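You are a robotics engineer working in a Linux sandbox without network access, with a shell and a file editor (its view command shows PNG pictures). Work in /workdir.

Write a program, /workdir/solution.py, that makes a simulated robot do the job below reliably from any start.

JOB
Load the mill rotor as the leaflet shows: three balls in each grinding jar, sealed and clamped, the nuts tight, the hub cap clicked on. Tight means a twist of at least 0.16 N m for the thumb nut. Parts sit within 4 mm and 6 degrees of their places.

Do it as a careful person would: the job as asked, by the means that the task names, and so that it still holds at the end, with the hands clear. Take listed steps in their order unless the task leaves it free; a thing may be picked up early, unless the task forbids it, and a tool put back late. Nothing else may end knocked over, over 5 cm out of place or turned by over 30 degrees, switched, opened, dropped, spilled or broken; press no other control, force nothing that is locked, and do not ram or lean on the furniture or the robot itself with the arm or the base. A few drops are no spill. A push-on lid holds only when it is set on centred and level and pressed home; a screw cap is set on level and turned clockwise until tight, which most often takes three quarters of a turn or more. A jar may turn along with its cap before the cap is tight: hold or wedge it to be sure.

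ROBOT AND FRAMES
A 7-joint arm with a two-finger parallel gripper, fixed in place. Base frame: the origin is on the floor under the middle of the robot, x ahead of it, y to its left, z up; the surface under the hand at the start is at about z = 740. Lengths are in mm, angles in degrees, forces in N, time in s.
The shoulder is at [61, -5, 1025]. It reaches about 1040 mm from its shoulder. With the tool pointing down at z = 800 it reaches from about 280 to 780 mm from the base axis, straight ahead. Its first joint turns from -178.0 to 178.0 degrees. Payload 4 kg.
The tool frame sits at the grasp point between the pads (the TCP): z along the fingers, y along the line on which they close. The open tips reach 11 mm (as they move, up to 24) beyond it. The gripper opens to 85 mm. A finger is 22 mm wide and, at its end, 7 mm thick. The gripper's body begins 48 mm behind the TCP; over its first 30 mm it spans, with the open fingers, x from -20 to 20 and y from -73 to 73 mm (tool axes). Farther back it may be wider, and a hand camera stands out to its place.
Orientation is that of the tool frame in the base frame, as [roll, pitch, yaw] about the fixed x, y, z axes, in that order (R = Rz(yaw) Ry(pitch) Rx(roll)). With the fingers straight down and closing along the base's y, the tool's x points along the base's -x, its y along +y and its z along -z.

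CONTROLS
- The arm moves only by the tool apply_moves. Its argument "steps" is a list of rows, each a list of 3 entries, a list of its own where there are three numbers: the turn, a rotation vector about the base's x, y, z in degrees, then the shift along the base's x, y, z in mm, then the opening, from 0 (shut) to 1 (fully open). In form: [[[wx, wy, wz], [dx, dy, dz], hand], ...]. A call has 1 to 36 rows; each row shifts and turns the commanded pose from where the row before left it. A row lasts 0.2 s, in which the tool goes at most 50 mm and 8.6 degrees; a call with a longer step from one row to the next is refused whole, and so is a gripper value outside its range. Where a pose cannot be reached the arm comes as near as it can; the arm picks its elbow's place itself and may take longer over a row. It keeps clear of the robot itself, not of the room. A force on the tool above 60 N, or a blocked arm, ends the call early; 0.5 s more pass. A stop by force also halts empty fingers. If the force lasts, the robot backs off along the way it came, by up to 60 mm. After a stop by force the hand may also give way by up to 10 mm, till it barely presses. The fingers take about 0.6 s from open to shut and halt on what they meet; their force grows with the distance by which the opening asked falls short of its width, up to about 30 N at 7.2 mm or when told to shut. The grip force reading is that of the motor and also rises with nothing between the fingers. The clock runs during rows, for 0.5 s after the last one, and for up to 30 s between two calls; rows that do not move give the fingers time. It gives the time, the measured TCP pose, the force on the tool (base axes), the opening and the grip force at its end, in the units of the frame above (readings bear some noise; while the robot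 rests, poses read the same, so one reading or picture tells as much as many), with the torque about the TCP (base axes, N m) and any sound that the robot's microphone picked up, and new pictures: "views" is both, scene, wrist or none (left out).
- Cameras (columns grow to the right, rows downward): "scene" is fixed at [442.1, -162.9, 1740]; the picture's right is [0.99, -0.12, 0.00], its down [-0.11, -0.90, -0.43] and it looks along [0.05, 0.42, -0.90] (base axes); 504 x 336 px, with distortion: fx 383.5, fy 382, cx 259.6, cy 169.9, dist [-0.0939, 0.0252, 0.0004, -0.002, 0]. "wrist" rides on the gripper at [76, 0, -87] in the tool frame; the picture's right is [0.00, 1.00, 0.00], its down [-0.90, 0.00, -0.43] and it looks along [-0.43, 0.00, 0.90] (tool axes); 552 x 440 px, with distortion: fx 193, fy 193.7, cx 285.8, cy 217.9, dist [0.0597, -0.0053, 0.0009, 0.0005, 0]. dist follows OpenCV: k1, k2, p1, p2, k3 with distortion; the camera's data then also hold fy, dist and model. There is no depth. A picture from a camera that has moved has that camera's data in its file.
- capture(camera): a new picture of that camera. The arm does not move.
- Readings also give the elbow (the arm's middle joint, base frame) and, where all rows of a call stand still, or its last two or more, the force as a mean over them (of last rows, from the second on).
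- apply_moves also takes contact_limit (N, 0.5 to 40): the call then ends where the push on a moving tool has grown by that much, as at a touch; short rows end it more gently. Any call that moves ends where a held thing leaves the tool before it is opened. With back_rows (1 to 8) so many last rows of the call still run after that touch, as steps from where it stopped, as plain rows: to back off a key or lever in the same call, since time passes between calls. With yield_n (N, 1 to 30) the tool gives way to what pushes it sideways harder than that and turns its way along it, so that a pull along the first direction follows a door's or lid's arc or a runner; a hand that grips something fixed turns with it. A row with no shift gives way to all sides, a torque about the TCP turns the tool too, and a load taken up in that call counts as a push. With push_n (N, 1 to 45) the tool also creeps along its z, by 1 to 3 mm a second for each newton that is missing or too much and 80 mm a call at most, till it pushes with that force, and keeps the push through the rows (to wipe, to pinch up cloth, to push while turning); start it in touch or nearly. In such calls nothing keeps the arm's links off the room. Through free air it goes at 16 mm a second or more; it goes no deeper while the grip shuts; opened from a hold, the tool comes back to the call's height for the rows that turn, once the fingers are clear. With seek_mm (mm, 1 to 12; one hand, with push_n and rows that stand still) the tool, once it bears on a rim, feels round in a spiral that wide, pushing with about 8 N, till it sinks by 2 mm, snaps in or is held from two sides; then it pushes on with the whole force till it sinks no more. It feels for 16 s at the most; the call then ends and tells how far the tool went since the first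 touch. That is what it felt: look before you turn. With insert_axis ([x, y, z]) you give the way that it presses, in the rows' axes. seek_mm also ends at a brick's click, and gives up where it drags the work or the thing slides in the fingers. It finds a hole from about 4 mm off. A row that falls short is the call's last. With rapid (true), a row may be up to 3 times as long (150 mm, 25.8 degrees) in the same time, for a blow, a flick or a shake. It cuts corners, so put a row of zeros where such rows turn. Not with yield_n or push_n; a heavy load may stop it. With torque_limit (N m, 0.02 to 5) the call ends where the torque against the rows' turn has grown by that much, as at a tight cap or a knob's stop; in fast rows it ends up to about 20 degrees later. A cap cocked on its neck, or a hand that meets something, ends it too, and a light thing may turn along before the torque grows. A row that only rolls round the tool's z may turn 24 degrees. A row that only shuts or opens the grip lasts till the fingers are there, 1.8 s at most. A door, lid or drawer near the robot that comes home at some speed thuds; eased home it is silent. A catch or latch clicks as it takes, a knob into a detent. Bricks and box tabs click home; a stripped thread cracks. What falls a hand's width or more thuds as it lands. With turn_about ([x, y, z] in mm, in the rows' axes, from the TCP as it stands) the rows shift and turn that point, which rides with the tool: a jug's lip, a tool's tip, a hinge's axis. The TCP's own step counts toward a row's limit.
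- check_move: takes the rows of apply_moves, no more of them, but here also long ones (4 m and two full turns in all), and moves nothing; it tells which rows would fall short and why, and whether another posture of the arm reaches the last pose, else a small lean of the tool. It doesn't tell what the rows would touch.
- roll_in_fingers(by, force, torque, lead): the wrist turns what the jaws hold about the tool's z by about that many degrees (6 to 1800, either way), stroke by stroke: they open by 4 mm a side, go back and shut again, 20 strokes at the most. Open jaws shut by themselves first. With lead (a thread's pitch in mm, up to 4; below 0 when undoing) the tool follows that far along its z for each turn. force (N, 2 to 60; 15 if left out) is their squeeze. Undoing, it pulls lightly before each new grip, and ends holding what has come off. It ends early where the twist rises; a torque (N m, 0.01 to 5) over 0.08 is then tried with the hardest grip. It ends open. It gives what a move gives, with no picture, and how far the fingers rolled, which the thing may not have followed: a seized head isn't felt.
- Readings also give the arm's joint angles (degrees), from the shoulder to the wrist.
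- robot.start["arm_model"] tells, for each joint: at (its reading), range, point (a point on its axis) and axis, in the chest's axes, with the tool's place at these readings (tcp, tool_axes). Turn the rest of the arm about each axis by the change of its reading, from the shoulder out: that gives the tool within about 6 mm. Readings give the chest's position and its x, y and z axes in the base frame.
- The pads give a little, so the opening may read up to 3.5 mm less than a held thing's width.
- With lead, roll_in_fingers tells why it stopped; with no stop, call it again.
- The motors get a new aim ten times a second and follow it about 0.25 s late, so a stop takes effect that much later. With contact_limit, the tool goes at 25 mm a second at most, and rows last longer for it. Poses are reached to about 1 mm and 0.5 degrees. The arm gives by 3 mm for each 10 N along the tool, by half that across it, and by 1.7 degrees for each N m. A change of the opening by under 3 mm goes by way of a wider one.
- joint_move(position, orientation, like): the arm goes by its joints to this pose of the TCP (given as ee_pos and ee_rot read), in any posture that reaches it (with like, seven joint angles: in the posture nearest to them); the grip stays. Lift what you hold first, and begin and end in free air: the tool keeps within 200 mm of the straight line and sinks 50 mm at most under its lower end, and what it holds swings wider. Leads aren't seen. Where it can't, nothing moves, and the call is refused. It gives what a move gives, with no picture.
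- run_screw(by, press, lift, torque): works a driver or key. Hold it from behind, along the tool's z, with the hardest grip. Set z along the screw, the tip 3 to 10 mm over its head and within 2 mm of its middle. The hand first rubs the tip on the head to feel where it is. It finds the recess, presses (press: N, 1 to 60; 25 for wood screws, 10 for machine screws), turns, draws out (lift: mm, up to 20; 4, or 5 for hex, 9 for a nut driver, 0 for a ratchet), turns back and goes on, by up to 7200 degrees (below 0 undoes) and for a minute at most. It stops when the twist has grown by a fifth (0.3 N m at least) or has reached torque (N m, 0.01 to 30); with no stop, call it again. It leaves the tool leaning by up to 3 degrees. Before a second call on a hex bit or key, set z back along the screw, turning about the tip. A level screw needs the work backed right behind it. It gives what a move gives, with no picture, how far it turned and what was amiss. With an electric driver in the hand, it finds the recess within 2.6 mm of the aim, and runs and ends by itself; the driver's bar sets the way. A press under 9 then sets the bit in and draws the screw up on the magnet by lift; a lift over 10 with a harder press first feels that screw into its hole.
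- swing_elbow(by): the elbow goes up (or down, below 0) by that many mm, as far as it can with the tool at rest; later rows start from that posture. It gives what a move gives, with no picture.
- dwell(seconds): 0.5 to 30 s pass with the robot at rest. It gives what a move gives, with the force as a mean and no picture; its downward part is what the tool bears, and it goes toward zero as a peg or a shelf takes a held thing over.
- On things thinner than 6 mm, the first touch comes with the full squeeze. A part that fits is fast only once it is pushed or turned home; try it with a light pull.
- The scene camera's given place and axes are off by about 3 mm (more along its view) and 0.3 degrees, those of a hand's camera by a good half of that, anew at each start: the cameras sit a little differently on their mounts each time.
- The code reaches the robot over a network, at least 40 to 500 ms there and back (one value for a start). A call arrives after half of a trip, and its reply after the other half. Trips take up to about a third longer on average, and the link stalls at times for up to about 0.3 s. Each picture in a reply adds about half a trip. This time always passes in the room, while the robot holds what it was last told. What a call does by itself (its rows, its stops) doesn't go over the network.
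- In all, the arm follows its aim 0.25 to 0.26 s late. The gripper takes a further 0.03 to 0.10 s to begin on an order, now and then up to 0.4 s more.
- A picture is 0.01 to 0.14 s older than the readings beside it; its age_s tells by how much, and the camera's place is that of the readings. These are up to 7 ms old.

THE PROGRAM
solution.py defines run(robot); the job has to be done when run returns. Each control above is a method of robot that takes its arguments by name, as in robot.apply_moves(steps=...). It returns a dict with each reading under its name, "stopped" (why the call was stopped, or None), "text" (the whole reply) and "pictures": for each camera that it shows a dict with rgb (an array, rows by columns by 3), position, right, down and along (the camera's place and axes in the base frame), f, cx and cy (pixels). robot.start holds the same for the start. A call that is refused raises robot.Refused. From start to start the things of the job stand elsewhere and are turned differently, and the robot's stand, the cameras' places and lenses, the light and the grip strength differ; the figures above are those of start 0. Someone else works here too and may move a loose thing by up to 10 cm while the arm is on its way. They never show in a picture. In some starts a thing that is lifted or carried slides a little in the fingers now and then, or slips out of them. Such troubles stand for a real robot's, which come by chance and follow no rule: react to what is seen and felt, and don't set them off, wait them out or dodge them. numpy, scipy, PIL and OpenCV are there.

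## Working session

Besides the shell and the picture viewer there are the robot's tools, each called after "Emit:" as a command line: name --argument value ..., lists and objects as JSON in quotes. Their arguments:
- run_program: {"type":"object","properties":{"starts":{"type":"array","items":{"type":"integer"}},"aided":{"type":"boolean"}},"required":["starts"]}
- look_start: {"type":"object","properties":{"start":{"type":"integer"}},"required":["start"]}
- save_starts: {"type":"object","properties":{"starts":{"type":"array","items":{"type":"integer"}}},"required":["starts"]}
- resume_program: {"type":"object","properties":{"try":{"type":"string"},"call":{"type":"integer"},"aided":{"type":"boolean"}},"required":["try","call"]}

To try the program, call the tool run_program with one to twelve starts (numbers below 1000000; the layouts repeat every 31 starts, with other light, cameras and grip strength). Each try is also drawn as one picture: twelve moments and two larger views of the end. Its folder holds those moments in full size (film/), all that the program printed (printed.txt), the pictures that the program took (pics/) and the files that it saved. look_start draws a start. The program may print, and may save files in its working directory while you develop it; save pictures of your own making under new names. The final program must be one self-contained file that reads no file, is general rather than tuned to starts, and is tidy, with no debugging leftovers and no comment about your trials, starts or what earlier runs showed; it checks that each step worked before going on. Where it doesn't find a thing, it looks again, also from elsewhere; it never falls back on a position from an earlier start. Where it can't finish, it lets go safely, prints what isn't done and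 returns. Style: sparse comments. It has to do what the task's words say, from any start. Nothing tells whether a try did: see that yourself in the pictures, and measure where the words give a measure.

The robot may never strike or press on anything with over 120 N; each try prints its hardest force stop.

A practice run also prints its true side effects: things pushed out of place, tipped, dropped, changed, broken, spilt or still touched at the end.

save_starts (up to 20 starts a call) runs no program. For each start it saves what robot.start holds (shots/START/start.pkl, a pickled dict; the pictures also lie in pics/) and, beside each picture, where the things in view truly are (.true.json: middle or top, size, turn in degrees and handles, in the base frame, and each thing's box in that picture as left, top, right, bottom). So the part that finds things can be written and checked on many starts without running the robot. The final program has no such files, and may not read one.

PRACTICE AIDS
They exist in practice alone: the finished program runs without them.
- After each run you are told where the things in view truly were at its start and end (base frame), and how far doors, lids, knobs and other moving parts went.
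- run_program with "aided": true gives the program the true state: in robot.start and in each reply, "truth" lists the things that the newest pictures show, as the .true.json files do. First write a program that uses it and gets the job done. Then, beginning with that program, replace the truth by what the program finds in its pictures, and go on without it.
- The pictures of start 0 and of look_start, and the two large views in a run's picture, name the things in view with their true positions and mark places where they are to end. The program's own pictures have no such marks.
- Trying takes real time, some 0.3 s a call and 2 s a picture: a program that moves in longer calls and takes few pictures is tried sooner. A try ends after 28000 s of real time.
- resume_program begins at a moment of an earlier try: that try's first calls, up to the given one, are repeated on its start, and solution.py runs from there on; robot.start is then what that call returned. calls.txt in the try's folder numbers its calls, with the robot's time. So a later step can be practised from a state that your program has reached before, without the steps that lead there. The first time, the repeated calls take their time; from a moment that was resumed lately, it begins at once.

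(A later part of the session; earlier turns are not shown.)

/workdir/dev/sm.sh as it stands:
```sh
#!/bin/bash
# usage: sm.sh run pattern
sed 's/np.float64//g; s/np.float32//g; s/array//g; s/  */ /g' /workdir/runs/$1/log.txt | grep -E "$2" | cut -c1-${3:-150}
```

Emit:
run_program --starts '[1,2,4,5,6,8,9,10,11,13,14,27]' --aided true

```text
start 1: the program ran to its end; ended at 1480 s after 601 calls; force stops 0; side effects: none; picture: runs/017_start1/film.png
truly, at the start (base frame, mm): mill rotor middle [695.0, 294.0, 798.0], turned -43.0 degrees; grinding jar middle [583.0, 480.0, 767.0], turned -45.0 degrees; grinding ball middle [574.0, 105.0, 748.0], turned 163.0 degrees; grinding ball middle [395.0, 251.0, 748.0], turned 132.0 degrees; grinding ball middle [344.0, 292.0, 748.0], turned -14.0 degrees; seal ring middle [377.0, 368.0, 758.0], turned 41.0 degrees; grinding jar lid middle [541.0, 407.0, 751.0], turned 34.0 degrees; clamp bar middle [840.0, 235.0, 746.0], turned -44.0 degrees; grinding jar middle [553.0, 564.0, 767.0], turned 141.0 degrees; grinding ball middle [559.0, 339.0, 748.0], turned -52.0 degrees; grinding ball middle [458.0, 239.0, 748.0], turned -116.0 degrees; grinding ball middle [630.0, 136.0, 748.0], turned 92.0 degrees; seal ring middle [431.0, 306.0, 758.0], turned 41.0 degrees; grinding jar lid middle [445.0, 441.0, 751.0], turned 54.0 degrees; clamp bar middle [879.0, 191.0, 746.0], turned -28.0 degrees; hub cap middle [788.0, 84.0, 749.0], turned -106.0 degrees
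truly, at the end (base frame, mm): mill rotor middle [695.0, 294.0, 798.0], turned -43.0 degrees; grinding jar middle [736.0, 254.0, 791.0], turned 9.0 degrees; grinding jar lid middle [737.0, 254.0, 824.0], turned 34.0 degrees; clamp bar middle [738.0, 255.0, 841.0], turned -43.0 degrees; grinding jar middle [652.0, 334.0, 791.0], turned 71.0 degrees; seal ring middle [652.0, 334.0, 810.0], turned 41.0 degrees; grinding jar lid middle [653.0, 334.0, 824.0], turned 55.0 degrees; clamp bar middle [653.0, 334.0, 841.0], turned -43.0 degrees; hub cap middle [695.0, 294.0, 789.0], turned -107.0 degrees; thumb nut middle [682.0, 365.0, 856.0], turned -4.0 degrees; thumb nut middle [623.0, 303.0, 856.0], turned -115.0 degrees; thumb nut middle [766.0, 286.0, 856.0], turned -36.0 degrees; leaflet middle [836.0, 485.0, 873.0], turned -45.0 degrees; ball rest middle [543.0, 192.0, 744.0], turned -45.0 degrees; seal rest middle [404.0, 337.0, 750.0], turned -49.0 degrees; large crucible middle [901.0, 119.0, 760.0], turned 45.0 degrees
Trying again: the fingers do not get round the clamp bar
Trying again: the fingers do not get round the clamp bar
Trying again: the fingers do not get round the clamp bar
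Trying again: a move was refused: row 1 steps farther than a row can; nothing moved
Trying again: a move was refused: row 1 steps farther than a row can; nothing moved
The rotor is loaded.

start 2: the program ran to its end; ended at 1110 s after 472 calls; force stops 0; side effects: none; picture: runs/017_start2/film.png
truly, at the start (base frame, mm): mill rotor middle [664.0, 195.0, 798.0], turned -42.0 degrees; grinding jar middle [590.0, 332.0, 767.0], turned -134.0 degrees; grinding ball middle [572.0, -6.0, 756.0], turned -111.0 degrees; grinding ball middle [685.0, -62.0, 748.0], turned 16.0 degrees; grinding ball middle [671.0, -115.0, 748.0], turned 17.0 degrees; seal ring middle [364.0, 227.0, 758.0], turned 59.0 degrees; grinding jar lid middle [520.0, 277.0, 751.0], turned -46.0 degrees; clamp bar middle [733.0, 48.0, 746.0], turned -65.0 degrees; grinding jar middle [542.0, 384.0, 767.0], turned -44.0 degrees; grinding ball middle [295.0, 195.0, 748.0], turned 61.0 degrees; grinding ball middle [472.0, 382.0, 748.0], turned -139.0 degrees; grinding ball middle [805.0, 125.0, 748.0], turned 103.0 degrees; seal ring middle [435.0, 185.0, 758.0], turned 59.0 degrees; grinding jar lid middle [441.0, 320.0, 751.0], turned 37.0 degrees; clamp bar middle [839.0, 24.0, 746.0], turned 126.0 degrees; hub cap middle [452.0, 46.0, 749.0], turned -129.0 degrees
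truly, at the end (base frame, mm): mill rotor middle [664.0, 195.0, 798.0], turned -42.0 degrees; grinding jar middle [707.0, 156.0, 791.0], turned -152.0 degrees; seal ring middle [705.0, 156.0, 810.0], turned 56.0 degrees; grinding jar lid middle [707.0, 157.0, 824.0], turned -43.0 degrees; clamp bar middle [707.0, 157.0, 841.0], turned -42.0 degrees; grinding jar lid middle [622.0, 234.0, 824.0], turned 39.0 degrees; clamp bar middle [622.0, 233.0, 841.0], turned 138.0 degrees; hub cap middle [664.0, 195.0, 789.0], turned -97.0 degrees; thumb nut middle [736.0, 188.0, 856.0], turned 163.0 degrees; thumb nut middle [650.0, 266.0, 856.0], turned -144.0 degrees; thumb nut middle [592.0, 202.0, 856.0], turned 12.0 degrees; thumb nut middle [678.0, 124.0, 856.0], turned 4.0 degrees; leaflet middle [836.0, 343.0, 873.0], turned -45.0 degrees; ball rest middle [547.0, 53.0, 744.0], turned -48.0 degrees; seal rest middle [400.0, 206.0, 750.0], turned -31.0 degrees; large crucible middle [901.0, -23.0, 760.0], turned 45.0 degrees
Trying again: a move was refused: row 1 steps farther than a row can; nothing moved
Trying again: a move was refused: row 1 steps farther than a row can; nothing moved
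The rotor is loaded.

start 4: the program ran to its end; ended at 1268 s after 499 calls; force stops 0; side effects: none; picture: runs/017_start4/film.png
truly, at the start (base frame, mm): mill rotor middle [627.0, 349.0, 798.0], turned -47.0 degrees; grinding jar middle [527.0, 520.0, 767.0], turned 34.0 degrees; grinding ball middle [304.0, 328.0, 748.0], turned 138.0 degrees; grinding ball middle [561.0, 193.0, 756.0], turned -21.0 degrees; grinding ball middle [539.0, 105.0, 748.0], turned -128.0 degrees; seal ring middle [336.0, 421.0, 758.0], turned 37.0 degrees; grinding jar lid middle [468.0, 413.0, 751.0], turned 42.0 degrees; clamp bar middle [786.0, 237.0, 746.0], turned -46.0 degrees; grinding jar middle [414.0, 482.0, 767.0], turned -145.0 degrees; grinding ball middle [697.0, 213.0, 748.0], turned -116.0 degrees; grinding ball middle [429.0, 293.0, 748.0], turned 164.0 degrees; grinding ball middle [507.0, 122.0, 748.0], turned 24.0 degrees; seal ring middle [385.0, 356.0, 758.0], turned 37.0 degrees; grinding jar lid middle [455.0, 604.0, 751.0], turned 109.0 degrees; clamp bar middle [863.0, 216.0, 746.0], turned -45.0 degrees; hub cap middle [665.0, 173.0, 749.0], turned 146.0 degrees
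truly, at the end (base frame, mm): mill rotor middle [627.0, 349.0, 798.0], turned -47.0 degrees; grinding jar middle [587.0, 390.0, 791.0], turned 33.0 degrees; seal ring middle [588.0, 390.0, 810.0], turned 45.0 degrees; grinding jar lid middle [666.0, 307.0, 824.0], turned 45.0 degrees; clamp bar middle [666.0, 307.0, 841.0], turned -47.0 degrees; grinding jar middle [666.0, 307.0, 791.0], turned -172.0 degrees; seal ring middle [665.0, 307.0, 810.0], turned 36.0 degrees; grinding jar lid middle [587.0, 391.0, 824.0], turned 108.0 degrees; clamp bar middle [587.0, 392.0, 841.0], turned -47.0 degrees; hub cap middle [627.0, 349.0, 789.0], turned 142.0 degrees; thumb nut middle [1019.0, 141.0, 748.0], turned -103.0 degrees; thumb nut middle [635.0, 277.0, 856.0], turned 169.0 degrees; thumb nut middle [556.0, 362.0, 856.0], turned 95.0 degrees; thumb nut middle [698.0, 336.0, 856.0], turned 135.0 degrees; ball rest middle [508.0, 228.0, 744.0], turned -45.0 degrees; leaflet middle [783.0, 534.0, 873.0], turned -45.0 degrees
Trying again: a move was refused: row 1 steps farther than a row can; nothing moved
Trying again: the thumb nut has slipped
Trying again: a move was refused: row 1 steps farther than a row can; nothing moved
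Trying again: there is no way to take the thumb nut
Trying again: there is no way to take the thumb nut
Trying again: there is no way to take the thumb nut
Trying again: there is no way to take the thumb nut
Not done: thumb nut

start 5: the program ran to its end; ended at 1038 s after 488 calls; force stops 0; side effects: none; picture: runs/017_start5/film.png
truly, at the start (base frame, mm): mill rotor middle [592.0, -178.0, 798.0], turned -134.0 degrees; grinding jar middle [559.0, 123.0, 767.0], turned 41.0 degrees; grinding ball middle [381.0, -203.0, 748.0], turned -125.0 degrees; grinding ball middle [432.0, -222.0, 748.0], turned 15.0 degrees; grinding ball middle [516.0, 58.0, 748.0], turned 168.0 degrees; seal ring middle [660.0, 116.0, 758.0], turned -45.0 degrees; grinding jar lid middle [689.0, -30.0, 751.0], turned -39.0 degrees; clamp bar middle [498.0, -277.0, 746.0], turned -143.0 degrees; grinding jar middle [728.0, 39.0, 767.0], turned -48.0 degrees; grinding ball middle [641.0, 12.0, 748.0], turned 46.0 degrees; grinding ball middle [546.0, -21.0, 748.0], turned -86.0 degrees; grinding ball middle [496.0, -92.0, 756.0], turned -72.0 degrees; seal ring middle [602.0, 58.0, 758.0], turned -45.0 degrees; grinding jar lid middle [775.0, -63.0, 751.0], turned -14.0 degrees; clamp bar middle [434.0, -329.0, 746.0], turned -139.0 degrees; hub cap middle [356.0, -175.0, 749.0], turned -134.0 degrees
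truly, at the end (base frame, mm): mill rotor middle [593.0, -178.0, 798.0], turned -134.0 degrees; grinding jar middle [633.0, -136.0, 791.0], turned 43.0 degrees; seal ring middle [553.0, -221.0, 810.0], turned -50.0 degrees; grinding jar lid middle [553.0, -220.0, 824.0], turned -40.0 degrees; clamp bar middle [633.0, -136.0, 841.0], turned -134.0 degrees; grinding jar middle [553.0, -220.0, 791.0], turned -55.0 degrees; seal ring middle [634.0, -136.0, 810.0], turned -45.0 degrees; grinding jar lid middle [633.0, -137.0, 824.0], turned -12.0 degrees; clamp bar middle [554.0, -220.0, 841.0], turned -134.0 degrees; hub cap middle [593.0, -178.0, 789.0], turned -133.0 degrees; thumb nut middle [602.0, -106.0, 856.0], turned 113.0 degrees; thumb nut middle [583.0, -250.0, 856.0], turned -74.0 degrees; thumb nut middle [664.0, -166.0, 856.0], turned 30.0 degrees; thumb nut middle [521.0, -190.0, 856.0], turned 93.0 degrees; leaflet middle [738.0, -348.0, 873.0], turned -134.0 degrees; ball rest middle [456.0, -79.0, 744.0], turned -130.0 degrees
Trying again: a move was refused: row 1 steps farther than a row can; nothing moved
Trying again: a move was refused: row 1 steps farther than a row can; nothing moved
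Trying again: the rotor cannot be measured
Trying again: the rotor cannot be measured
Trying again: a move was refused: row 1 steps farther than a row can; nothing moved
Trying again: a move was refused: row 1 steps farther than a row can; nothing moved
The rotor is loaded.

start 6: the program ran to its end; ended at 1211 s after 478 calls; force stops 0; side effects: none; picture: runs/017_start6/film.png
truly, at the start (base frame, mm): mill rotor middle [616.0, 217.0, 798.0], turned -42.0 degrees; grinding jar middle [535.0, 349.0, 767.0], turned 36.0 degrees; grinding ball middle [580.0, 39.0, 748.0], turned 47.0 degrees; grinding ball middle [544.0, -23.0, 748.0], turned -31.0 degrees; grinding ball middle [342.0, 315.0, 748.0], turned 87.0 degrees; seal ring middle [299.0, 249.0, 758.0], turned 47.0 degrees; grinding jar lid middle [480.0, 291.0, 751.0], turned 45.0 degrees; clamp bar middle [730.0, 90.0, 746.0], turned 98.0 degrees; grinding jar middle [443.0, 389.0, 767.0], turned 92.0 degrees; grinding ball middle [598.0, 382.0, 748.0], turned -142.0 degrees; grinding ball middle [640.0, -112.0, 748.0], turned -66.0 degrees; grinding ball middle [422.0, 226.0, 748.0], turned -91.0 degrees; seal ring middle [359.0, 193.0, 758.0], turned 47.0 degrees; grinding jar lid middle [568.0, 552.0, 751.0], turned 73.0 degrees; clamp bar middle [828.0, 142.0, 746.0], turned 60.0 degrees; hub cap middle [443.0, 172.0, 749.0], turned -8.0 degrees
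truly, at the end (base frame, mm): mill rotor middle [616.0, 217.0, 798.0], turned -42.0 degrees; grinding jar middle [659.0, 178.0, 791.0], turned 37.0 degrees; seal ring middle [659.0, 179.0, 810.0], turned 46.0 degrees; grinding jar lid middle [659.0, 179.0, 824.0], turned 47.0 degrees; clamp bar middle [660.0, 177.0, 841.0], turned 138.0 degrees; grinding jar middle [574.0, 255.0, 791.0], turned 91.0 degrees; seal ring middle [574.0, 256.0, 810.0], turned 46.0 degrees; grinding jar lid middle [574.0, 256.0, 824.0], turned 72.0 degrees; clamp bar middle [574.0, 256.0, 841.0], turned 138.0 degrees; hub cap middle [616.0, 217.0, 789.0], turned 11.0 degrees; thumb nut middle [688.0, 209.0, 856.0], turned -149.0 degrees; thumb nut middle [630.0, 146.0, 856.0], turned 18.0 degrees; thumb nut middle [544.0, 224.0, 856.0], turned 168.0 degrees; thumb nut middle [602.0, 287.0, 856.0], turned -43.0 degrees; leaflet middle [800.0, 379.0, 873.0], turned -45.0 degrees; ball rest middle [508.0, 86.0, 744.0], turned -45.0 degrees
Trying again: the hub cap is not where it was seen
Trying again: a move was refused: row 1 steps farther than a row can; nothing moved
Trying again: a move was refused: row 1 steps farther than a row can; nothing moved
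Trying again: a move was refused: row 1 steps farther than a row can; nothing moved
The rotor is loaded.

start 8: the program ran to its end; ended at 996 s after 448 calls; force stops 0; side effects: none; picture: runs/017_start8/film.png
truly, at the start (base frame, mm): mill rotor middle [628.0, 271.0, 798.0], turned -46.0 degrees; grinding jar middle [532.0, 411.0, 767.0], turned 48.0 degrees; grinding ball middle [565.0, 457.0, 748.0], turned -122.0 degrees; grinding ball middle [441.0, 236.0, 748.0], turned 148.0 degrees; grinding ball middle [684.0, 99.0, 748.0], turned -180.0 degrees; seal ring middle [331.0, 332.0, 758.0], turned 57.0 degrees; grinding jar lid middle [475.0, 347.0, 751.0], turned 39.0 degrees; clamp bar middle [809.0, 192.0, 746.0], turned -54.0 degrees; grinding jar middle [484.0, 499.0, 767.0], turned -172.0 degrees; grinding ball middle [400.0, 194.0, 748.0], turned 64.0 degrees; grinding ball middle [668.0, -20.0, 748.0], turned -131.0 degrees; grinding ball middle [511.0, 197.0, 756.0], turned 113.0 degrees; seal ring middle [399.0, 287.0, 758.0], turned 57.0 degrees; grinding jar lid middle [412.0, 418.0, 751.0], turned 130.0 degrees; clamp bar middle [853.0, 144.0, 746.0], turned -39.0 degrees; hub cap middle [563.0, 57.0, 749.0], turned -173.0 degrees
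truly, at the end (base frame, mm): mill rotor middle [628.0, 271.0, 798.0], turned -46.0 degrees; grinding jar middle [670.0, 230.0, 791.0], turned 68.0 degrees; seal ring middle [588.0, 313.0, 810.0], turned 57.0 degrees; grinding jar lid middle [671.0, 230.0, 824.0], turned 40.0 degrees; clamp bar middle [669.0, 229.0, 841.0], turned -46.0 degrees; grinding jar middle [588.0, 313.0, 791.0], turned -161.0 degrees; seal ring middle [669.0, 229.0, 810.0], turned 57.0 degrees; grinding jar lid middle [589.0, 313.0, 824.0], turned 130.0 degrees; clamp bar middle [588.0, 313.0, 841.0], turned -45.0 degrees; hub cap middle [628.0, 271.0, 789.0], turned -174.0 degrees; thumb nut middle [700.0, 260.0, 856.0], turned -136.0 degrees; thumb nut middle [619.0, 343.0, 856.0], turned 160.0 degrees; thumb nut middle [557.0, 283.0, 856.0], turned 92.0 degrees; thumb nut middle [638.0, 200.0, 856.0], turned 80.0 degrees; leaflet middle [800.0, 450.0, 873.0], turned -45.0 degrees; ball rest middle [508.0, 157.0, 744.0], turned -45.0 degrees
Trying again: a move was refused: row 1 steps farther than a row can; nothing moved
Trying again: a move was refused: row 1 steps farther than a row can; nothing moved
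Trying again: a move was refused: row 1 steps farther than a row can; nothing moved
The rotor is loaded.

start 9: the program ran to its end; ended at 1142 s after 457 calls; force stops 0; side effects: none; picture: runs/017_start9/film.png
truly, at the start (base frame, mm): mill rotor middle [663.0, 242.0, 798.0], turned -45.0 degrees; grinding jar middle [375.0, 206.0, 767.0], turned -144.0 degrees; grinding ball middle [649.0, 72.0, 748.0], turned 169.0 degrees; grinding ball middle [707.0, -58.0, 748.0], turned -133.0 degrees; grinding ball middle [602.0, 102.0, 756.0], turned 128.0 degrees; seal ring middle [380.0, 306.0, 758.0], turned 45.0 degrees; grinding jar lid middle [488.0, 311.0, 751.0], turned -150.0 degrees; clamp bar middle [776.0, 109.0, 746.0], turned 140.0 degrees; grinding jar middle [587.0, 414.0, 767.0], turned 102.0 degrees; grinding ball middle [731.0, 20.0, 748.0], turned -124.0 degrees; grinding ball middle [625.0, 45.0, 748.0], turned 131.0 degrees; grinding ball middle [531.0, 354.0, 748.0], turned -147.0 degrees; seal ring middle [438.0, 248.0, 758.0], turned 45.0 degrees; grinding jar lid middle [496.0, 452.0, 751.0], turned 150.0 degrees; clamp bar middle [884.0, 127.0, 746.0], turned -52.0 degrees; hub cap middle [598.0, -12.0, 749.0], turned -51.0 degrees
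truly, at the end (base frame, mm): mill rotor middle [663.0, 242.0, 798.0], turned -45.0 degrees; grinding jar middle [623.0, 284.0, 791.0], turned -140.0 degrees; seal ring middle [624.0, 284.0, 810.0], turned 48.0 degrees; grinding jar lid middle [704.0, 200.0, 824.0], turned -149.0 degrees; clamp bar middle [705.0, 202.0, 841.0], turned 135.0 degrees; grinding jar middle [704.0, 200.0, 791.0], turned 101.0 degrees; seal ring middle [704.0, 201.0, 810.0], turned 48.0 degrees; grinding jar lid middle [624.0, 283.0, 824.0], turned 150.0 degrees; clamp bar middle [623.0, 283.0, 841.0], turned -45.0 degrees; hub cap middle [663.0, 242.0, 789.0], turned -58.0 degrees; thumb nut middle [735.0, 231.0, 856.0], turned 156.0 degrees; thumb nut middle [653.0, 313.0, 856.0], turned 138.0 degrees; thumb nut middle [674.0, 170.0, 856.0], turned 161.0 degrees; thumb nut middle [592.0, 252.0, 856.0], turned -85.0 degrees; leaflet middle [817.0, 410.0, 873.0], turned -45.0 degrees; ball rest middle [543.0, 122.0, 744.0], turned -45.0 degrees
Trying again: a move was refused: row 1 steps farther than a row can; nothing moved
Trying again: a move was refused: row 1 steps farther than a row can; nothing moved
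The rotor is loaded.

start 10: the program ran to its end; ended at 533 s after 255 calls; force stops 0; side effects: none; picture: runs/017_start10/film.png
truly, at the start (base frame, mm): mill rotor middle [641.0, 290.0, 798.0], turned -47.0 degrees; grinding jar middle [535.0, 419.0, 767.0], turned -166.0 degrees; grinding ball middle [396.0, 195.0, 748.0], turned 171.0 degrees; grinding ball middle [588.0, 74.0, 748.0], turned 171.0 degrees; grinding ball middle [268.0, 312.0, 748.0], turned -23.0 degrees; seal ring middle [327.0, 354.0, 758.0], turned 45.0 degrees; grinding jar lid middle [489.0, 354.0, 751.0], turned 45.0 degrees; clamp bar middle [753.0, 216.0, 746.0], turned -46.0 degrees; grinding jar middle [514.0, 537.0, 767.0], turned 34.0 degrees; grinding ball middle [518.0, 190.0, 756.0], turned 45.0 degrees; grinding ball middle [493.0, 142.0, 754.0], turned 63.0 degrees; grinding ball middle [467.0, 278.0, 748.0], turned 18.0 degrees; seal ring middle [385.0, 297.0, 758.0], turned 45.0 degrees; grinding jar lid middle [393.0, 409.0, 751.0], turned 2.0 degrees; clamp bar middle [817.0, 168.0, 746.0], turned -17.0 degrees; hub cap middle [610.0, 22.0, 749.0], turned -51.0 degrees
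truly, at the end (base frame, mm): mill rotor middle [641.0, 290.0, 798.0], turned -47.0 degrees; grinding jar middle [682.0, 248.0, 791.0], turned 175.0 degrees; seal ring middle [681.0, 248.0, 810.0], turned 45.0 degrees; grinding jar lid middle [682.0, 248.0, 824.0], turned 47.0 degrees; clamp bar middle [754.0, 216.0, 746.0], turned -46.0 degrees; grinding jar middle [601.0, 332.0, 791.0], turned -14.0 degrees; seal ring middle [602.0, 332.0, 810.0], turned 45.0 degrees; grinding jar lid middle [601.0, 333.0, 824.0], turned -1.0 degrees; clamp bar middle [680.0, 247.0, 841.0], turned -47.0 degrees; hub cap middle [641.0, 290.0, 789.0], turned -47.0 degrees; thumb nut middle [431.0, 237.0, 748.0], turned -115.0 degrees; thumb nut middle [669.0, 71.0, 748.0], turned -39.0 degrees; thumb nut middle [744.0, 112.0, 748.0], turned 50.0 degrees; thumb nut middle [739.0, 41.0, 748.0], turned -101.0 degrees; leaflet middle [806.0, 432.0, 873.0], turned -46.0 degrees; large crucible middle [866.0, 83.0, 760.0], turned 45.0 degrees
Trying again: the lid has slipped
Trying again: stopped in row 3: the held thing left the tool; the commanded pose is now the measured one
Trying again: the fingers do not get round the clamp bar
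Trying again: the fingers do not get round the clamp bar
Trying again: the clamp bar is not where it was seen
Trying again: the clamp bar is not where it was seen
Not done: clamp bar, thumb nut, thumb nut, thumb nut, thumb nut

start 11: the program ran to its end; ended at 1418 s after 607 calls; force stops 0; side effects: none; picture: runs/017_start11/film.png
truly, at the start (base frame, mm): mill rotor middle [678.0, 174.0, 798.0], turned -136.0 degrees; grinding jar middle [598.0, 340.0, 767.0], turned 111.0 degrees; grinding ball middle [553.0, 86.0, 756.0], turned 168.0 degrees; grinding ball middle [656.0, 2.0, 748.0], turned -147.0 degrees; grinding ball middle [419.0, 86.0, 748.0], turned -159.0 degrees; seal ring middle [372.0, 236.0, 758.0], turned 53.0 degrees; grinding jar lid middle [511.0, 234.0, 751.0], turned 46.0 degrees; clamp bar middle [818.0, 86.0, 746.0], turned -20.0 degrees; grinding jar middle [571.0, 454.0, 767.0], turned -102.0 degrees; grinding ball middle [495.0, 146.0, 748.0], turned -62.0 degrees; grinding ball middle [631.0, -107.0, 748.0], turned -162.0 degrees; grinding ball middle [543.0, -35.0, 748.0], turned -76.0 degrees; seal ring middle [438.0, 187.0, 758.0], turned 53.0 degrees; grinding jar lid middle [457.0, 320.0, 751.0], turned -157.0 degrees; clamp bar middle [819.0, -32.0, 746.0], turned -40.0 degrees; hub cap middle [620.0, -24.0, 749.0], turned 30.0 degrees
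truly, at the end (base frame, mm): mill rotor middle [678.0, 174.0, 798.0], turned -136.0 degrees; grinding jar middle [635.0, 133.0, 791.0], turned 123.0 degrees; seal ring middle [636.0, 133.0, 810.0], turned 26.0 degrees; grinding jar lid middle [636.0, 134.0, 824.0], turned 42.0 degrees; clamp bar middle [635.0, 135.0, 841.0], turned 43.0 degrees; grinding jar middle [720.0, 213.0, 791.0], turned -127.0 degrees; seal ring middle [719.0, 213.0, 810.0], turned 55.0 degrees; grinding jar lid middle [721.0, 214.0, 824.0], turned -179.0 degrees; clamp bar middle [719.0, 213.0, 841.0], turned -136.0 degrees; hub cap middle [678.0, 174.0, 789.0], turned 28.0 degrees; thumb nut middle [665.0, 102.0, 856.0], turned -133.0 degrees; thumb nut middle [749.0, 183.0, 856.0], turned 114.0 degrees; thumb nut middle [690.0, 245.0, 856.0], turned 58.0 degrees; thumb nut middle [606.0, 165.0, 856.0], turned -178.0 degrees; leaflet middle [836.0, 343.0, 873.0], turned -45.0 degrees; ball rest middle [552.0, 54.0, 744.0], turned -46.0 degrees
Trying again: stopped in row 9: the held thing left the tool; the commanded pose is now the measured one
Trying again: the clamp bar has slipped
Trying again: the clamp bar has slipped
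Trying again: the clamp bar has slipped
Trying again: a move was refused: row 1 steps farther than a row can; nothing moved
Trying again: a move was refused: row 1 steps farther than a row can; nothing moved
Trying again: stopped in row 7: the held thing left the tool; the commanded pose is now the measured one
Trying again: a move was refused: row 1 steps farther than a row can; nothing moved
The rotor is loaded.

start 13: the program ran to its end; ended at 1074 s after 456 calls; force stops 0; side effects: none; picture: runs/017_start13/film.png
truly, at the start (base frame, mm): mill rotor middle [517.0, 232.0, 798.0], turned -42.0 degrees; grinding jar middle [438.0, 388.0, 767.0], turned 76.0 degrees; grinding ball middle [301.0, 130.0, 748.0], turned 180.0 degrees; grinding ball middle [317.0, 204.0, 748.0], turned 90.0 degrees; grinding ball middle [437.0, 108.0, 756.0], turned 125.0 degrees; seal ring middle [214.0, 307.0, 758.0], turned 46.0 degrees; grinding jar lid middle [364.0, 322.0, 751.0], turned -166.0 degrees; clamp bar middle [653.0, 162.0, 746.0], turned -49.0 degrees; grinding jar middle [412.0, 521.0, 767.0], turned -179.0 degrees; grinding ball middle [665.0, 59.0, 748.0], turned 39.0 degrees; grinding ball middle [286.0, 172.0, 748.0], turned 102.0 degrees; seal ring middle [273.0, 250.0, 758.0], turned 46.0 degrees; clamp bar middle [746.0, 109.0, 746.0], turned -41.0 degrees; hub cap middle [536.0, 40.0, 749.0], turned -175.0 degrees; thumb nut middle [626.0, 12.0, 748.0], turned -119.0 degrees; thumb nut middle [467.0, -10.0, 748.0], turned 146.0 degrees
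truly, at the end (base frame, mm): mill rotor middle [517.0, 232.0, 798.0], turned -42.0 degrees; grinding jar middle [560.0, 193.0, 791.0], turned 131.0 degrees; seal ring middle [559.0, 194.0, 810.0], turned 43.0 degrees; grinding jar lid middle [560.0, 194.0, 824.0], turned -162.0 degrees; clamp bar middle [559.0, 193.0, 841.0], turned -42.0 degrees; grinding jar middle [474.0, 271.0, 791.0], turned 169.0 degrees; seal ring middle [474.0, 271.0, 810.0], turned 49.0 degrees; grinding jar lid middle [476.0, 271.0, 824.0], turned 136.0 degrees; clamp bar middle [474.0, 271.0, 841.0], turned -43.0 degrees; hub cap middle [517.0, 232.0, 789.0], turned -174.0 degrees; thumb nut middle [530.0, 161.0, 856.0], turned -26.0 degrees; thumb nut middle [445.0, 239.0, 856.0], turned 108.0 degrees; thumb nut middle [589.0, 225.0, 856.0], turned 180.0 degrees; thumb nut middle [503.0, 303.0, 856.0], turned -36.0 degrees; leaflet middle [685.0, 395.0, 873.0], turned -42.0 degrees; ball rest middle [412.0, 100.0, 744.0], turned -45.0 degrees
Trying again: a move was refused: row 1 steps farther than a row can; nothing moved
Trying again: a move was refused: row 1 steps farther than a row can; nothing moved
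Trying again: a move was refused: row 1 steps farther than a row can; nothing moved
The rotor is loaded.

start 14: the program ran to its end; ended at 518 s after 262 calls; force stops 0; side effects: none; picture: runs/017_start14/film.png
truly, at the start (base frame, mm): mill rotor middle [679.0, 191.0, 798.0], turned -43.0 degrees; grinding jar middle [606.0, 340.0, 767.0], turned -124.0 degrees; grinding ball middle [491.0, 133.0, 748.0], turned -123.0 degrees; grinding ball middle [437.0, 55.0, 748.0], turned 32.0 degrees; grinding ball middle [346.0, 182.0, 748.0], turned -48.0 degrees; seal ring middle [380.0, 235.0, 758.0], turned 45.0 degrees; grinding jar lid middle [475.0, 256.0, 751.0], turned 45.0 degrees; clamp bar middle [790.0, 84.0, 746.0], turned 121.0 degrees; grinding jar middle [556.0, 437.0, 767.0], turned -166.0 degrees; grinding ball middle [640.0, -1.0, 748.0], turned 162.0 degrees; grinding ball middle [631.0, -124.0, 748.0], turned 98.0 degrees; grinding ball middle [436.0, 290.0, 748.0], turned 42.0 degrees; seal ring middle [438.0, 177.0, 758.0], turned 45.0 degrees; grinding jar lid middle [503.0, 347.0, 751.0], turned 37.0 degrees; clamp bar middle [945.0, 21.0, 746.0], turned 30.0 degrees; hub cap middle [517.0, -20.0, 749.0], turned -39.0 degrees
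truly, at the end (base frame, mm): mill rotor middle [679.0, 191.0, 798.0], turned -43.0 degrees; grinding jar middle [720.0, 151.0, 791.0], turned -149.0 degrees; seal ring middle [637.0, 229.0, 810.0], turned 39.0 degrees; grinding jar lid middle [721.0, 152.0, 824.0], turned 46.0 degrees; clamp bar middle [721.0, 152.0, 841.0], turned 137.0 degrees; grinding jar middle [637.0, 229.0, 791.0], turned -144.0 degrees; seal ring middle [719.0, 150.0, 810.0], turned 36.0 degrees; grinding jar lid middle [638.0, 229.0, 824.0], turned 40.0 degrees; clamp bar middle [945.0, 20.0, 746.0], turned 30.0 degrees; hub cap middle [679.0, 191.0, 789.0], turned -29.0 degrees; thumb nut middle [604.0, -39.0, 748.0], turned 61.0 degrees; thumb nut middle [684.0, -21.0, 748.0], turned -57.0 degrees; thumb nut middle [731.0, -80.0, 748.0], turned 106.0 degrees; thumb nut middle [687.0, -137.0, 748.0], turned 119.0 degrees; ball rest middle [543.0, 51.0, 744.0], turned -45.0 degrees; leaflet middle [836.0, 343.0, 873.0], turned -45.0 degrees
Trying again: the seal ring sits badly
Trying again: the fingers do not get round the clamp bar
Trying again: the fingers do not get round the clamp bar
Trying again: there is no way to take the clamp bar
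Trying again: there is no way to take the clamp bar
Not done: clamp bar, thumb nut, thumb nut, thumb nut, thumb nut

start 27: the program ran to its end; ended at 682 s after 336 calls; force stops 0; side effects: none; picture: runs/017_start27/film.png
truly, at the start (base frame, mm): mill rotor middle [547.0, 177.0, 798.0], turned -98.0 degrees; grinding jar middle [578.0, 340.0, 767.0], turned -23.0 degrees; grinding ball middle [318.0, 72.0, 748.0], turned -6.0 degrees; grinding ball middle [463.0, -3.0, 748.0], turned -1.0 degrees; grinding ball middle [375.0, 209.0, 756.0], turned -76.0 degrees; seal ring middle [387.0, 429.0, 758.0], turned -13.0 degrees; grinding jar lid middle [493.0, 339.0, 751.0], turned 6.0 degrees; clamp bar middle [577.0, 14.0, 746.0], turned -85.0 degrees; grinding jar middle [579.0, 455.0, 767.0], turned 132.0 degrees; grinding ball middle [643.0, 390.0, 748.0], turned -87.0 degrees; grinding ball middle [299.0, 358.0, 748.0], turned 172.0 degrees; grinding ball middle [322.0, 112.0, 748.0], turned -50.0 degrees; seal ring middle [369.0, 349.0, 758.0], turned -13.0 degrees; grinding jar lid middle [476.0, 464.0, 751.0], turned 21.0 degrees; clamp bar middle [600.0, -52.0, 746.0], turned -90.0 degrees; hub cap middle [415.0, -34.0, 749.0], turned 77.0 degrees
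truly, at the end (base frame, mm): mill rotor middle [547.0, 177.0, 798.0], turned -98.0 degrees; grinding jar middle [538.0, 120.0, 791.0], turned -49.0 degrees; grinding jar lid middle [537.0, 120.0, 824.0], turned 1.0 degrees; clamp bar middle [537.0, 120.0, 841.0], turned -98.0 degrees; grinding jar middle [555.0, 233.0, 791.0], turned 136.0 degrees; seal ring middle [556.0, 233.0, 810.0], turned -17.0 degrees; grinding jar lid middle [555.0, 232.0, 824.0], turned 18.0 degrees; clamp bar middle [556.0, 235.0, 841.0], turned -98.0 degrees; hub cap middle [547.0, 177.0, 789.0], turned 73.0 degrees; thumb nut middle [734.0, -54.0, 748.0], turned -105.0 degrees; thumb nut middle [581.0, 113.0, 863.0], turned -11.0 degrees; thumb nut middle [496.0, 126.0, 856.0], turned -166.0 degrees; thumb nut middle [470.0, -45.0, 748.0], turned -101.0 degrees; ball rest middle [349.0, 211.0, 744.0], turned -93.0 degrees; leaflet middle [784.0, 202.0, 873.0], turned -90.0 degrees; seal rest middle [378.0, 388.0, 750.0], turned -103.0 degrees
Trying again: the seal ring sits badly
Trying again: a move was refused: row 1 steps farther than a row can; nothing moved
Trying again: a move was refused: row 1 steps farther than a row can; nothing moved
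Trying again: the rotor cannot be measured
Trying again: the rotor cannot be measured
Trying again: the rotor cannot be measured
Not done: thumb nut, thumb nut, thumb nut
```

```bash
cd /workdir/dev; ./sm.sh 017_start2 "stroke|TROUBLE|PLAN thumb|tug|nut touch" 130 | head -24; for s in 1 10 14; do echo == $s; ./sm.sh 017_start$s "." 150 | grep -B3 -E "fingers do not|no way|not where" | grep -vE "^ (jar|ball|hub|thumb|lid|seal)"; done
```

```text
PLAN thumb nut (-58.0, 43.0) 3.6 False (28.5, 3, 14, 0, 0) 75 155
nut touch True [ 0.2 -0.2 -0.2]
tug [-2.7 -0.7 -3.7]
TROUBLE a move was refused: row 1 steps farther than a row can; nothing moved
stroke 478 False [ 0.06 -0.29 -0.73] [-7.9 -0.7 0.3] [-0.02 0.04 0.03]
stroke 766 False [ 0.56 0.31 -0.73] [-5.1 -0.3 -0.6] [0. 0.01 0.06]
stroke 1054 False [ 1.26 0.91 -0.53] [-2.2 3.5 0.1] [0.07 0.05 0.01]
stroke 1342 False [ 1.06 0.61 -0.33] [-5.9 1.4 -0.8] [0.07 0.05 0.03]
stroke 1630 False [ 1.26 0.81 -0.33] [-4. 1.2 -0.1] [-0.01 0.04 0.03]
stroke 1860 False [ 0.26 0.41 -0.54] [-4.9 -0.1 0.1] [0.04 0.06 0.01]
stroke 2148 False [ 1.46 1.01 -0.93] [-0.3 3.3 1. ] [0.15 0.06 0.03]
stroke 2174 True [ 2.26 -2.19 0.04] [0.5 0.3 0. ] [ 0.02 0.04 -0.14]
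PLAN thumb nut (-58.0, -43.0) 5.5 False (28.5, 3, 14, 16, 0) 109 100
nut touch True [ 0.21 0.23 -0.7 ]
tug [ 4. -1.3 -3.1]
stroke 336 False [ 0.5 -0.3 -0.76] [ 3.7 0.6 -0.9] [-0.08 0.01 0.02]
stroke 504 False [ 0.3 -0.4 -0.56] [ 5.3 -1. -0.4] [ 0.02 -0.01 0.02]
stroke 672 False [-0.1 1.1 -0.46] [ 3.7 3.2 -0.4] [0.06 0. 0.03]
stroke 840 False [ 0.3 -0.3 -0.46] [ 4.6 -0.9 -0.9] [0.01 0.03 0.02]
stroke 1008 False [-0.3 1.6 -0.86] [0.7 2.8 0.6] [ 0.05 0.06 -0.02]
stroke 1176 False [ 0.6 -0.7 -0.46] [ 4.3 -0.4 -0.4] [-0.01 0.03 0.06]
stroke 1344 False [ 0. 1. -0.76] [ 2.2 0.5 -0.6] [ 0. -0.02 -0.01]
stroke 1512 False [ 0.1 -0.5 -1.16] [ 3.6 -0.3 0.1] [0.03 0. 0.02]
stroke 1680 False [-0.1 0.8 -0.86] [ 4. 0.6 -0.1] [-0.02 0.03 0.04]
== 1
PLAN clamp bar (58.0, 0.0) 20.4 True (22, 2, 14, 32, 30) 42 130
[49 hover t=402 call 180]
hover clamp bar [878.88 190.78 740. ] [(([0.01, 0.14]), 0.7)]
TROUBLE the fingers do not get round the clamp bar
--
PLAN clamp bar (58.0, 0.0) 21.8 True (22, 2, 14, 32, -45) 40 -48
[60 hover t=457 call 197]
hover clamp bar [881.24 189.48 740. ] [(([-0.35, -0.18]), 0.83)]
TROUBLE the fingers do not get round the clamp bar
--
PLAN clamp bar (58.0, 0.0) 24.3 True (22, 2, 8, 24, -15) 40 130
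[71 hover t=512 call 214]
hover clamp bar [882.04 190.1 740. ] [(([0.28, 0.36]), 0.77)]
TROUBLE the fingers do not get round the clamp bar
== 10
PLAN clamp bar (58.0, 0.0) 16.1 True (22, 2, 14, 24, -45) 54 -45
[60 hover t=383 call 196]
hover clamp bar [752.99 216.11 740. ] [(([ 0.41, -0.41]), 0.56)]
TROUBLE the fingers do not get round the clamp bar
--
PLAN clamp bar (58.0, 0.0) 20.6 True (22, 2, 14, 32, -15) 64 135
[71 hover t=432 call 214]
hover clamp bar [753.11 216.31 740. ] [(([-0.51, 0.06]), 0.56)]
TROUBLE the fingers do not get round the clamp bar
--
PLAN clamp bar (58.0, 0.0) 30.5 True (22, 2, 14, 8, 30) 24 -45
[82 hover t=483 call 232]
hover clamp bar [753.52 216.11 740. ] [(([ 2.66, -2.39]), 0.27)]
TROUBLE the clamp bar is not where it was seen
--
PLAN clamp bar (58.0, 0.0) 30.5 True (22, 2, 14, 8, 30) 24 -45
[93 hover t=528 call 247]
hover clamp bar [753.37 215.96 740. ] [(([ 2.64, -2.41]), 0.28)]
TROUBLE the clamp bar is not where it was seen
== 14
PLAN clamp bar (58.0, 0.0) 21.8 True (22, 2, 14, 48, -15) -40 -84
[52 hover t=378 call 205]
hover clamp bar [945.47 21.23 740. ] [(([-0.84, -0.16]), 0.69)]
TROUBLE the fingers do not get round the clamp bar
--
PLAN clamp bar (58.0, 0.0) 22.6 True (22, 2, 14, 40, -45) -39 -60
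[63 hover t=428 call 224]
hover clamp bar [944.44 20.37 740. ] [(([-0.3 , 0.18]), 0.75)]
TROUBLE the fingers do not get round the clamp bar
--
[73 bench t=464 call 241]
TROUBLE there is no way to take the clamp bar
--
[83 bench t=504 call 255]
TROUBLE there is no way to take the clamp bar
```

```bash
cd /workdir/dev; for s in 1 2 4 5 6 8 9 11 13 27; do ./sm.sh 017_start$s "^tug" | awk '{printf "%s ", $NF}'; echo; done; for s in 5 27; do echo == $s; ./sm.sh 017_start$s "." 130 | grep -B2 -E "cannot be" | tail -6; done;  for s in 14 27; do echo == $s; ./sm.sh 017_start$s "." 150 | grep -B7 -A12 -E "sits badly" | grep -E "held|insert|verify|done|TROUBLE|guide"; done
```

```text
-9.4] ] ] -3.6] 
-3.7] -3.1] -13.1] ] 
-4.2] -6.3] -12.9] 
-12.3] -5.6] -11.3] -10.9] 
-11.3] -4.9] -9.8] -7.7] 
-4.8] -5.7] -6.3] -9.9] 
-8.6] ] -5.5] -10.1] 
-12.8] -7.4] -7.1] ] 
-13.6] -10.5] ] -9.7] 
-12.7] -9.3] 
== 5
TROUBLE a move was refused: row 1 steps farther than a row can; nothing moved
calibrate [ 585.89 -185.4 46.88 76.61 -1.1 -97.51 -19.92 -19.93 88.21] 0.17
TROUBLE the rotor cannot be measured
calibrate [ 584.33 -190.16 43.49 78.19 -2.29 -100.48 -20.28 -19.7 88.27] 0.16
TROUBLE the rotor cannot be measured
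== 27
calibrate [ 551.6 161.11 81.77 74.64 -1.38 -100.03 -19.86 -19.84 88.49] 0.12
TROUBLE the rotor cannot be measured
calibrate [543.96 154.38 79.64 73.62 -2.15 -91.77 -20.01 -19.91 88.47] 0.12
TROUBLE the rotor cannot be measured
calibrate [ 544.3 162.3 77.73 75.2 -3.16 -101.45 -20.03 -19.78 88.47] 0.13
TROUBLE the rotor cannot be measured
== 14
held seal ring [ 1.1 -0. 18.8] 0.1 [-0.8 0.02 -1.51] 0.66 TRUE [ 0.11 -0.3 0.7 ] [869.0, 874.0]
guide [0.34 0.98] 0.83
insert seal ring [ 0.71 -1.54 10.8 ] [-0.7 -0.4 1.1] []
seek [-0.19 -1.94 4.8 ] stopped in row 2: it sank and bears again, or is held from two sides; the commanded pose is now the measured one
[36 done t=243 call 131]
verify seal ring [-1.43 -2.6 -0.38] 0.0 0.43
TROUBLE the seal ring sits badly
held seal ring [ 0.07 0. 19.6 ] 0.2 [-1.48 0.12 -1.12] 0.65 TRUE [-0.81 -0.34 0.2 ] [867.0, 873.0]
guide [-0.05 -0.16] 0.94
insert seal ring [-0.12 -0.89 11. ] [-1.3 0.4 0.9] []
[39 done t=293 call 153]
verify seal ring [-2.71 -2.17 -0.89] 0.0 0.73
== 27
held seal ring [ 0.48 0. 17.8 ] 0.0 [0.26 0.02 0.31] 0.67 TRUE [ 0.38 -0.35 -0.1 ] [867.0, 873.0]
guide [-1.03 0.44] 0.77
insert seal ring [-0.94 0.33 0.1 ] [ 0.2 -1.3 0.4] []
[36 done t=259 call 133]
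verify seal ring [-3.21 -0.08 -1.51] 0.0 0.67
TROUBLE the seal ring sits badly
held seal ring [ 1.44 -0. 18.7 ] 0.1 [-0.02 0.07 0.25] 0.6 TRUE [-0.65 0.23 0.3 ] [868.0, 873.0]
guide [-0.38 0.35] 0.88
insert seal ring [-0.28 0.73 -0.1 ] [-1. 0.3 -0.7] []
[39 done t=298 call 155]
verify seal ring [-1.79 0.72 -1.09] 0.0 0.54
```

```bash
cd /workdir/dev; for s in 4 10 11; do echo == $s; ./sm.sh 017_start$s "." 170 | grep -B4 -A1 -E "slipped|left the tool" | grep -vE "^ (jar|ball|hub|thumb|lid|seal|clamp)|calibrate|leaflet|^--"; done
```

```text
== 4
[65 hover t=627 call 272]
hover thumb nut [642.31 125.29 740. ] [(([ 0.29, -0.34]), 0.96)]
 heard thud call 278 638.1
[66 over t=638 call 278]
TROUBLE the thumb nut has slipped
== 10
verify lid [ 1.6 0.91 -0.11] 0.0 0.87
PLAN lid (58.0, 0.0) 0.0 False (27.5, 15.2, 14, 0, 0) 31 32
[43 hover t=289 call 155]
hover lid [393.26 408.12 740. ] [(([-0.02, 0.28]), 0.96)]
TROUBLE the lid has slipped
TROUBLE stopped in row 3: the held thing left the tool; the commanded pose is now the measured one
== 11
PLAN lid (58.0, 0.0) 0.1 False (27.5, 15.2, 14, 0, 0) -21 -22
[43 hover t=296 call 156]
hover lid [456.15 319.87 740. ] [(([0.44, 0.51]), 0.79)]
 heard thud call 162 304.0
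TROUBLE stopped in row 9: the held thing left the tool; the commanded pose is now the measured one
verify lid [ 2.29 -0.16 -0.01] -0.0 0.91
PLAN clamp bar (-58.0, 0.0) 4.9 False (22, 2, 14, 24, 0) 70 134
[57 hover t=376 call 192]
hover clamp bar [818.56 85.84 740. ] [(([-0.56, 0.12]), 0.81)]
TROUBLE the clamp bar has slipped
hover clamp bar [818.87 -32.15 740. ] [(([-0.32, 0.43]), 0.64)]
PLAN clamp bar (58.0, 0.0) 0.8 False (22, 2, 14, 0, 0) 7 -46
[72 hover t=474 call 234]
hover clamp bar [477.84 309.53 740. ] [(([ 1.3 , -1.78]), 0.68)]
TROUBLE the clamp bar has slipped
[82 bench t=512 call 253]
PLAN clamp bar (58.0, 0.0) 0.9 False (22, 2, 14, 0, 0) 3 -46
[83 hover t=525 call 254]
hover clamp bar [480.38 306.07 740. ] [(([-0.11, -0.59]), 0.64)]
TROUBLE the clamp bar has slipped
verify thumb nut [-0.25 0.11 0.05] -0.0 0.96
PLAN thumb nut (58.0, 43.0) 2.9 False (28.5, 3, 14, 0, 0) 110 165
[123 hover t=980 call 430]
hover thumb nut [ 712.11 -119.54 740. ] [(([0.17, 0.36]), 0.94)]
TROUBLE stopped in row 7: the held thing left the tool; the commanded pose is now the measured one
```

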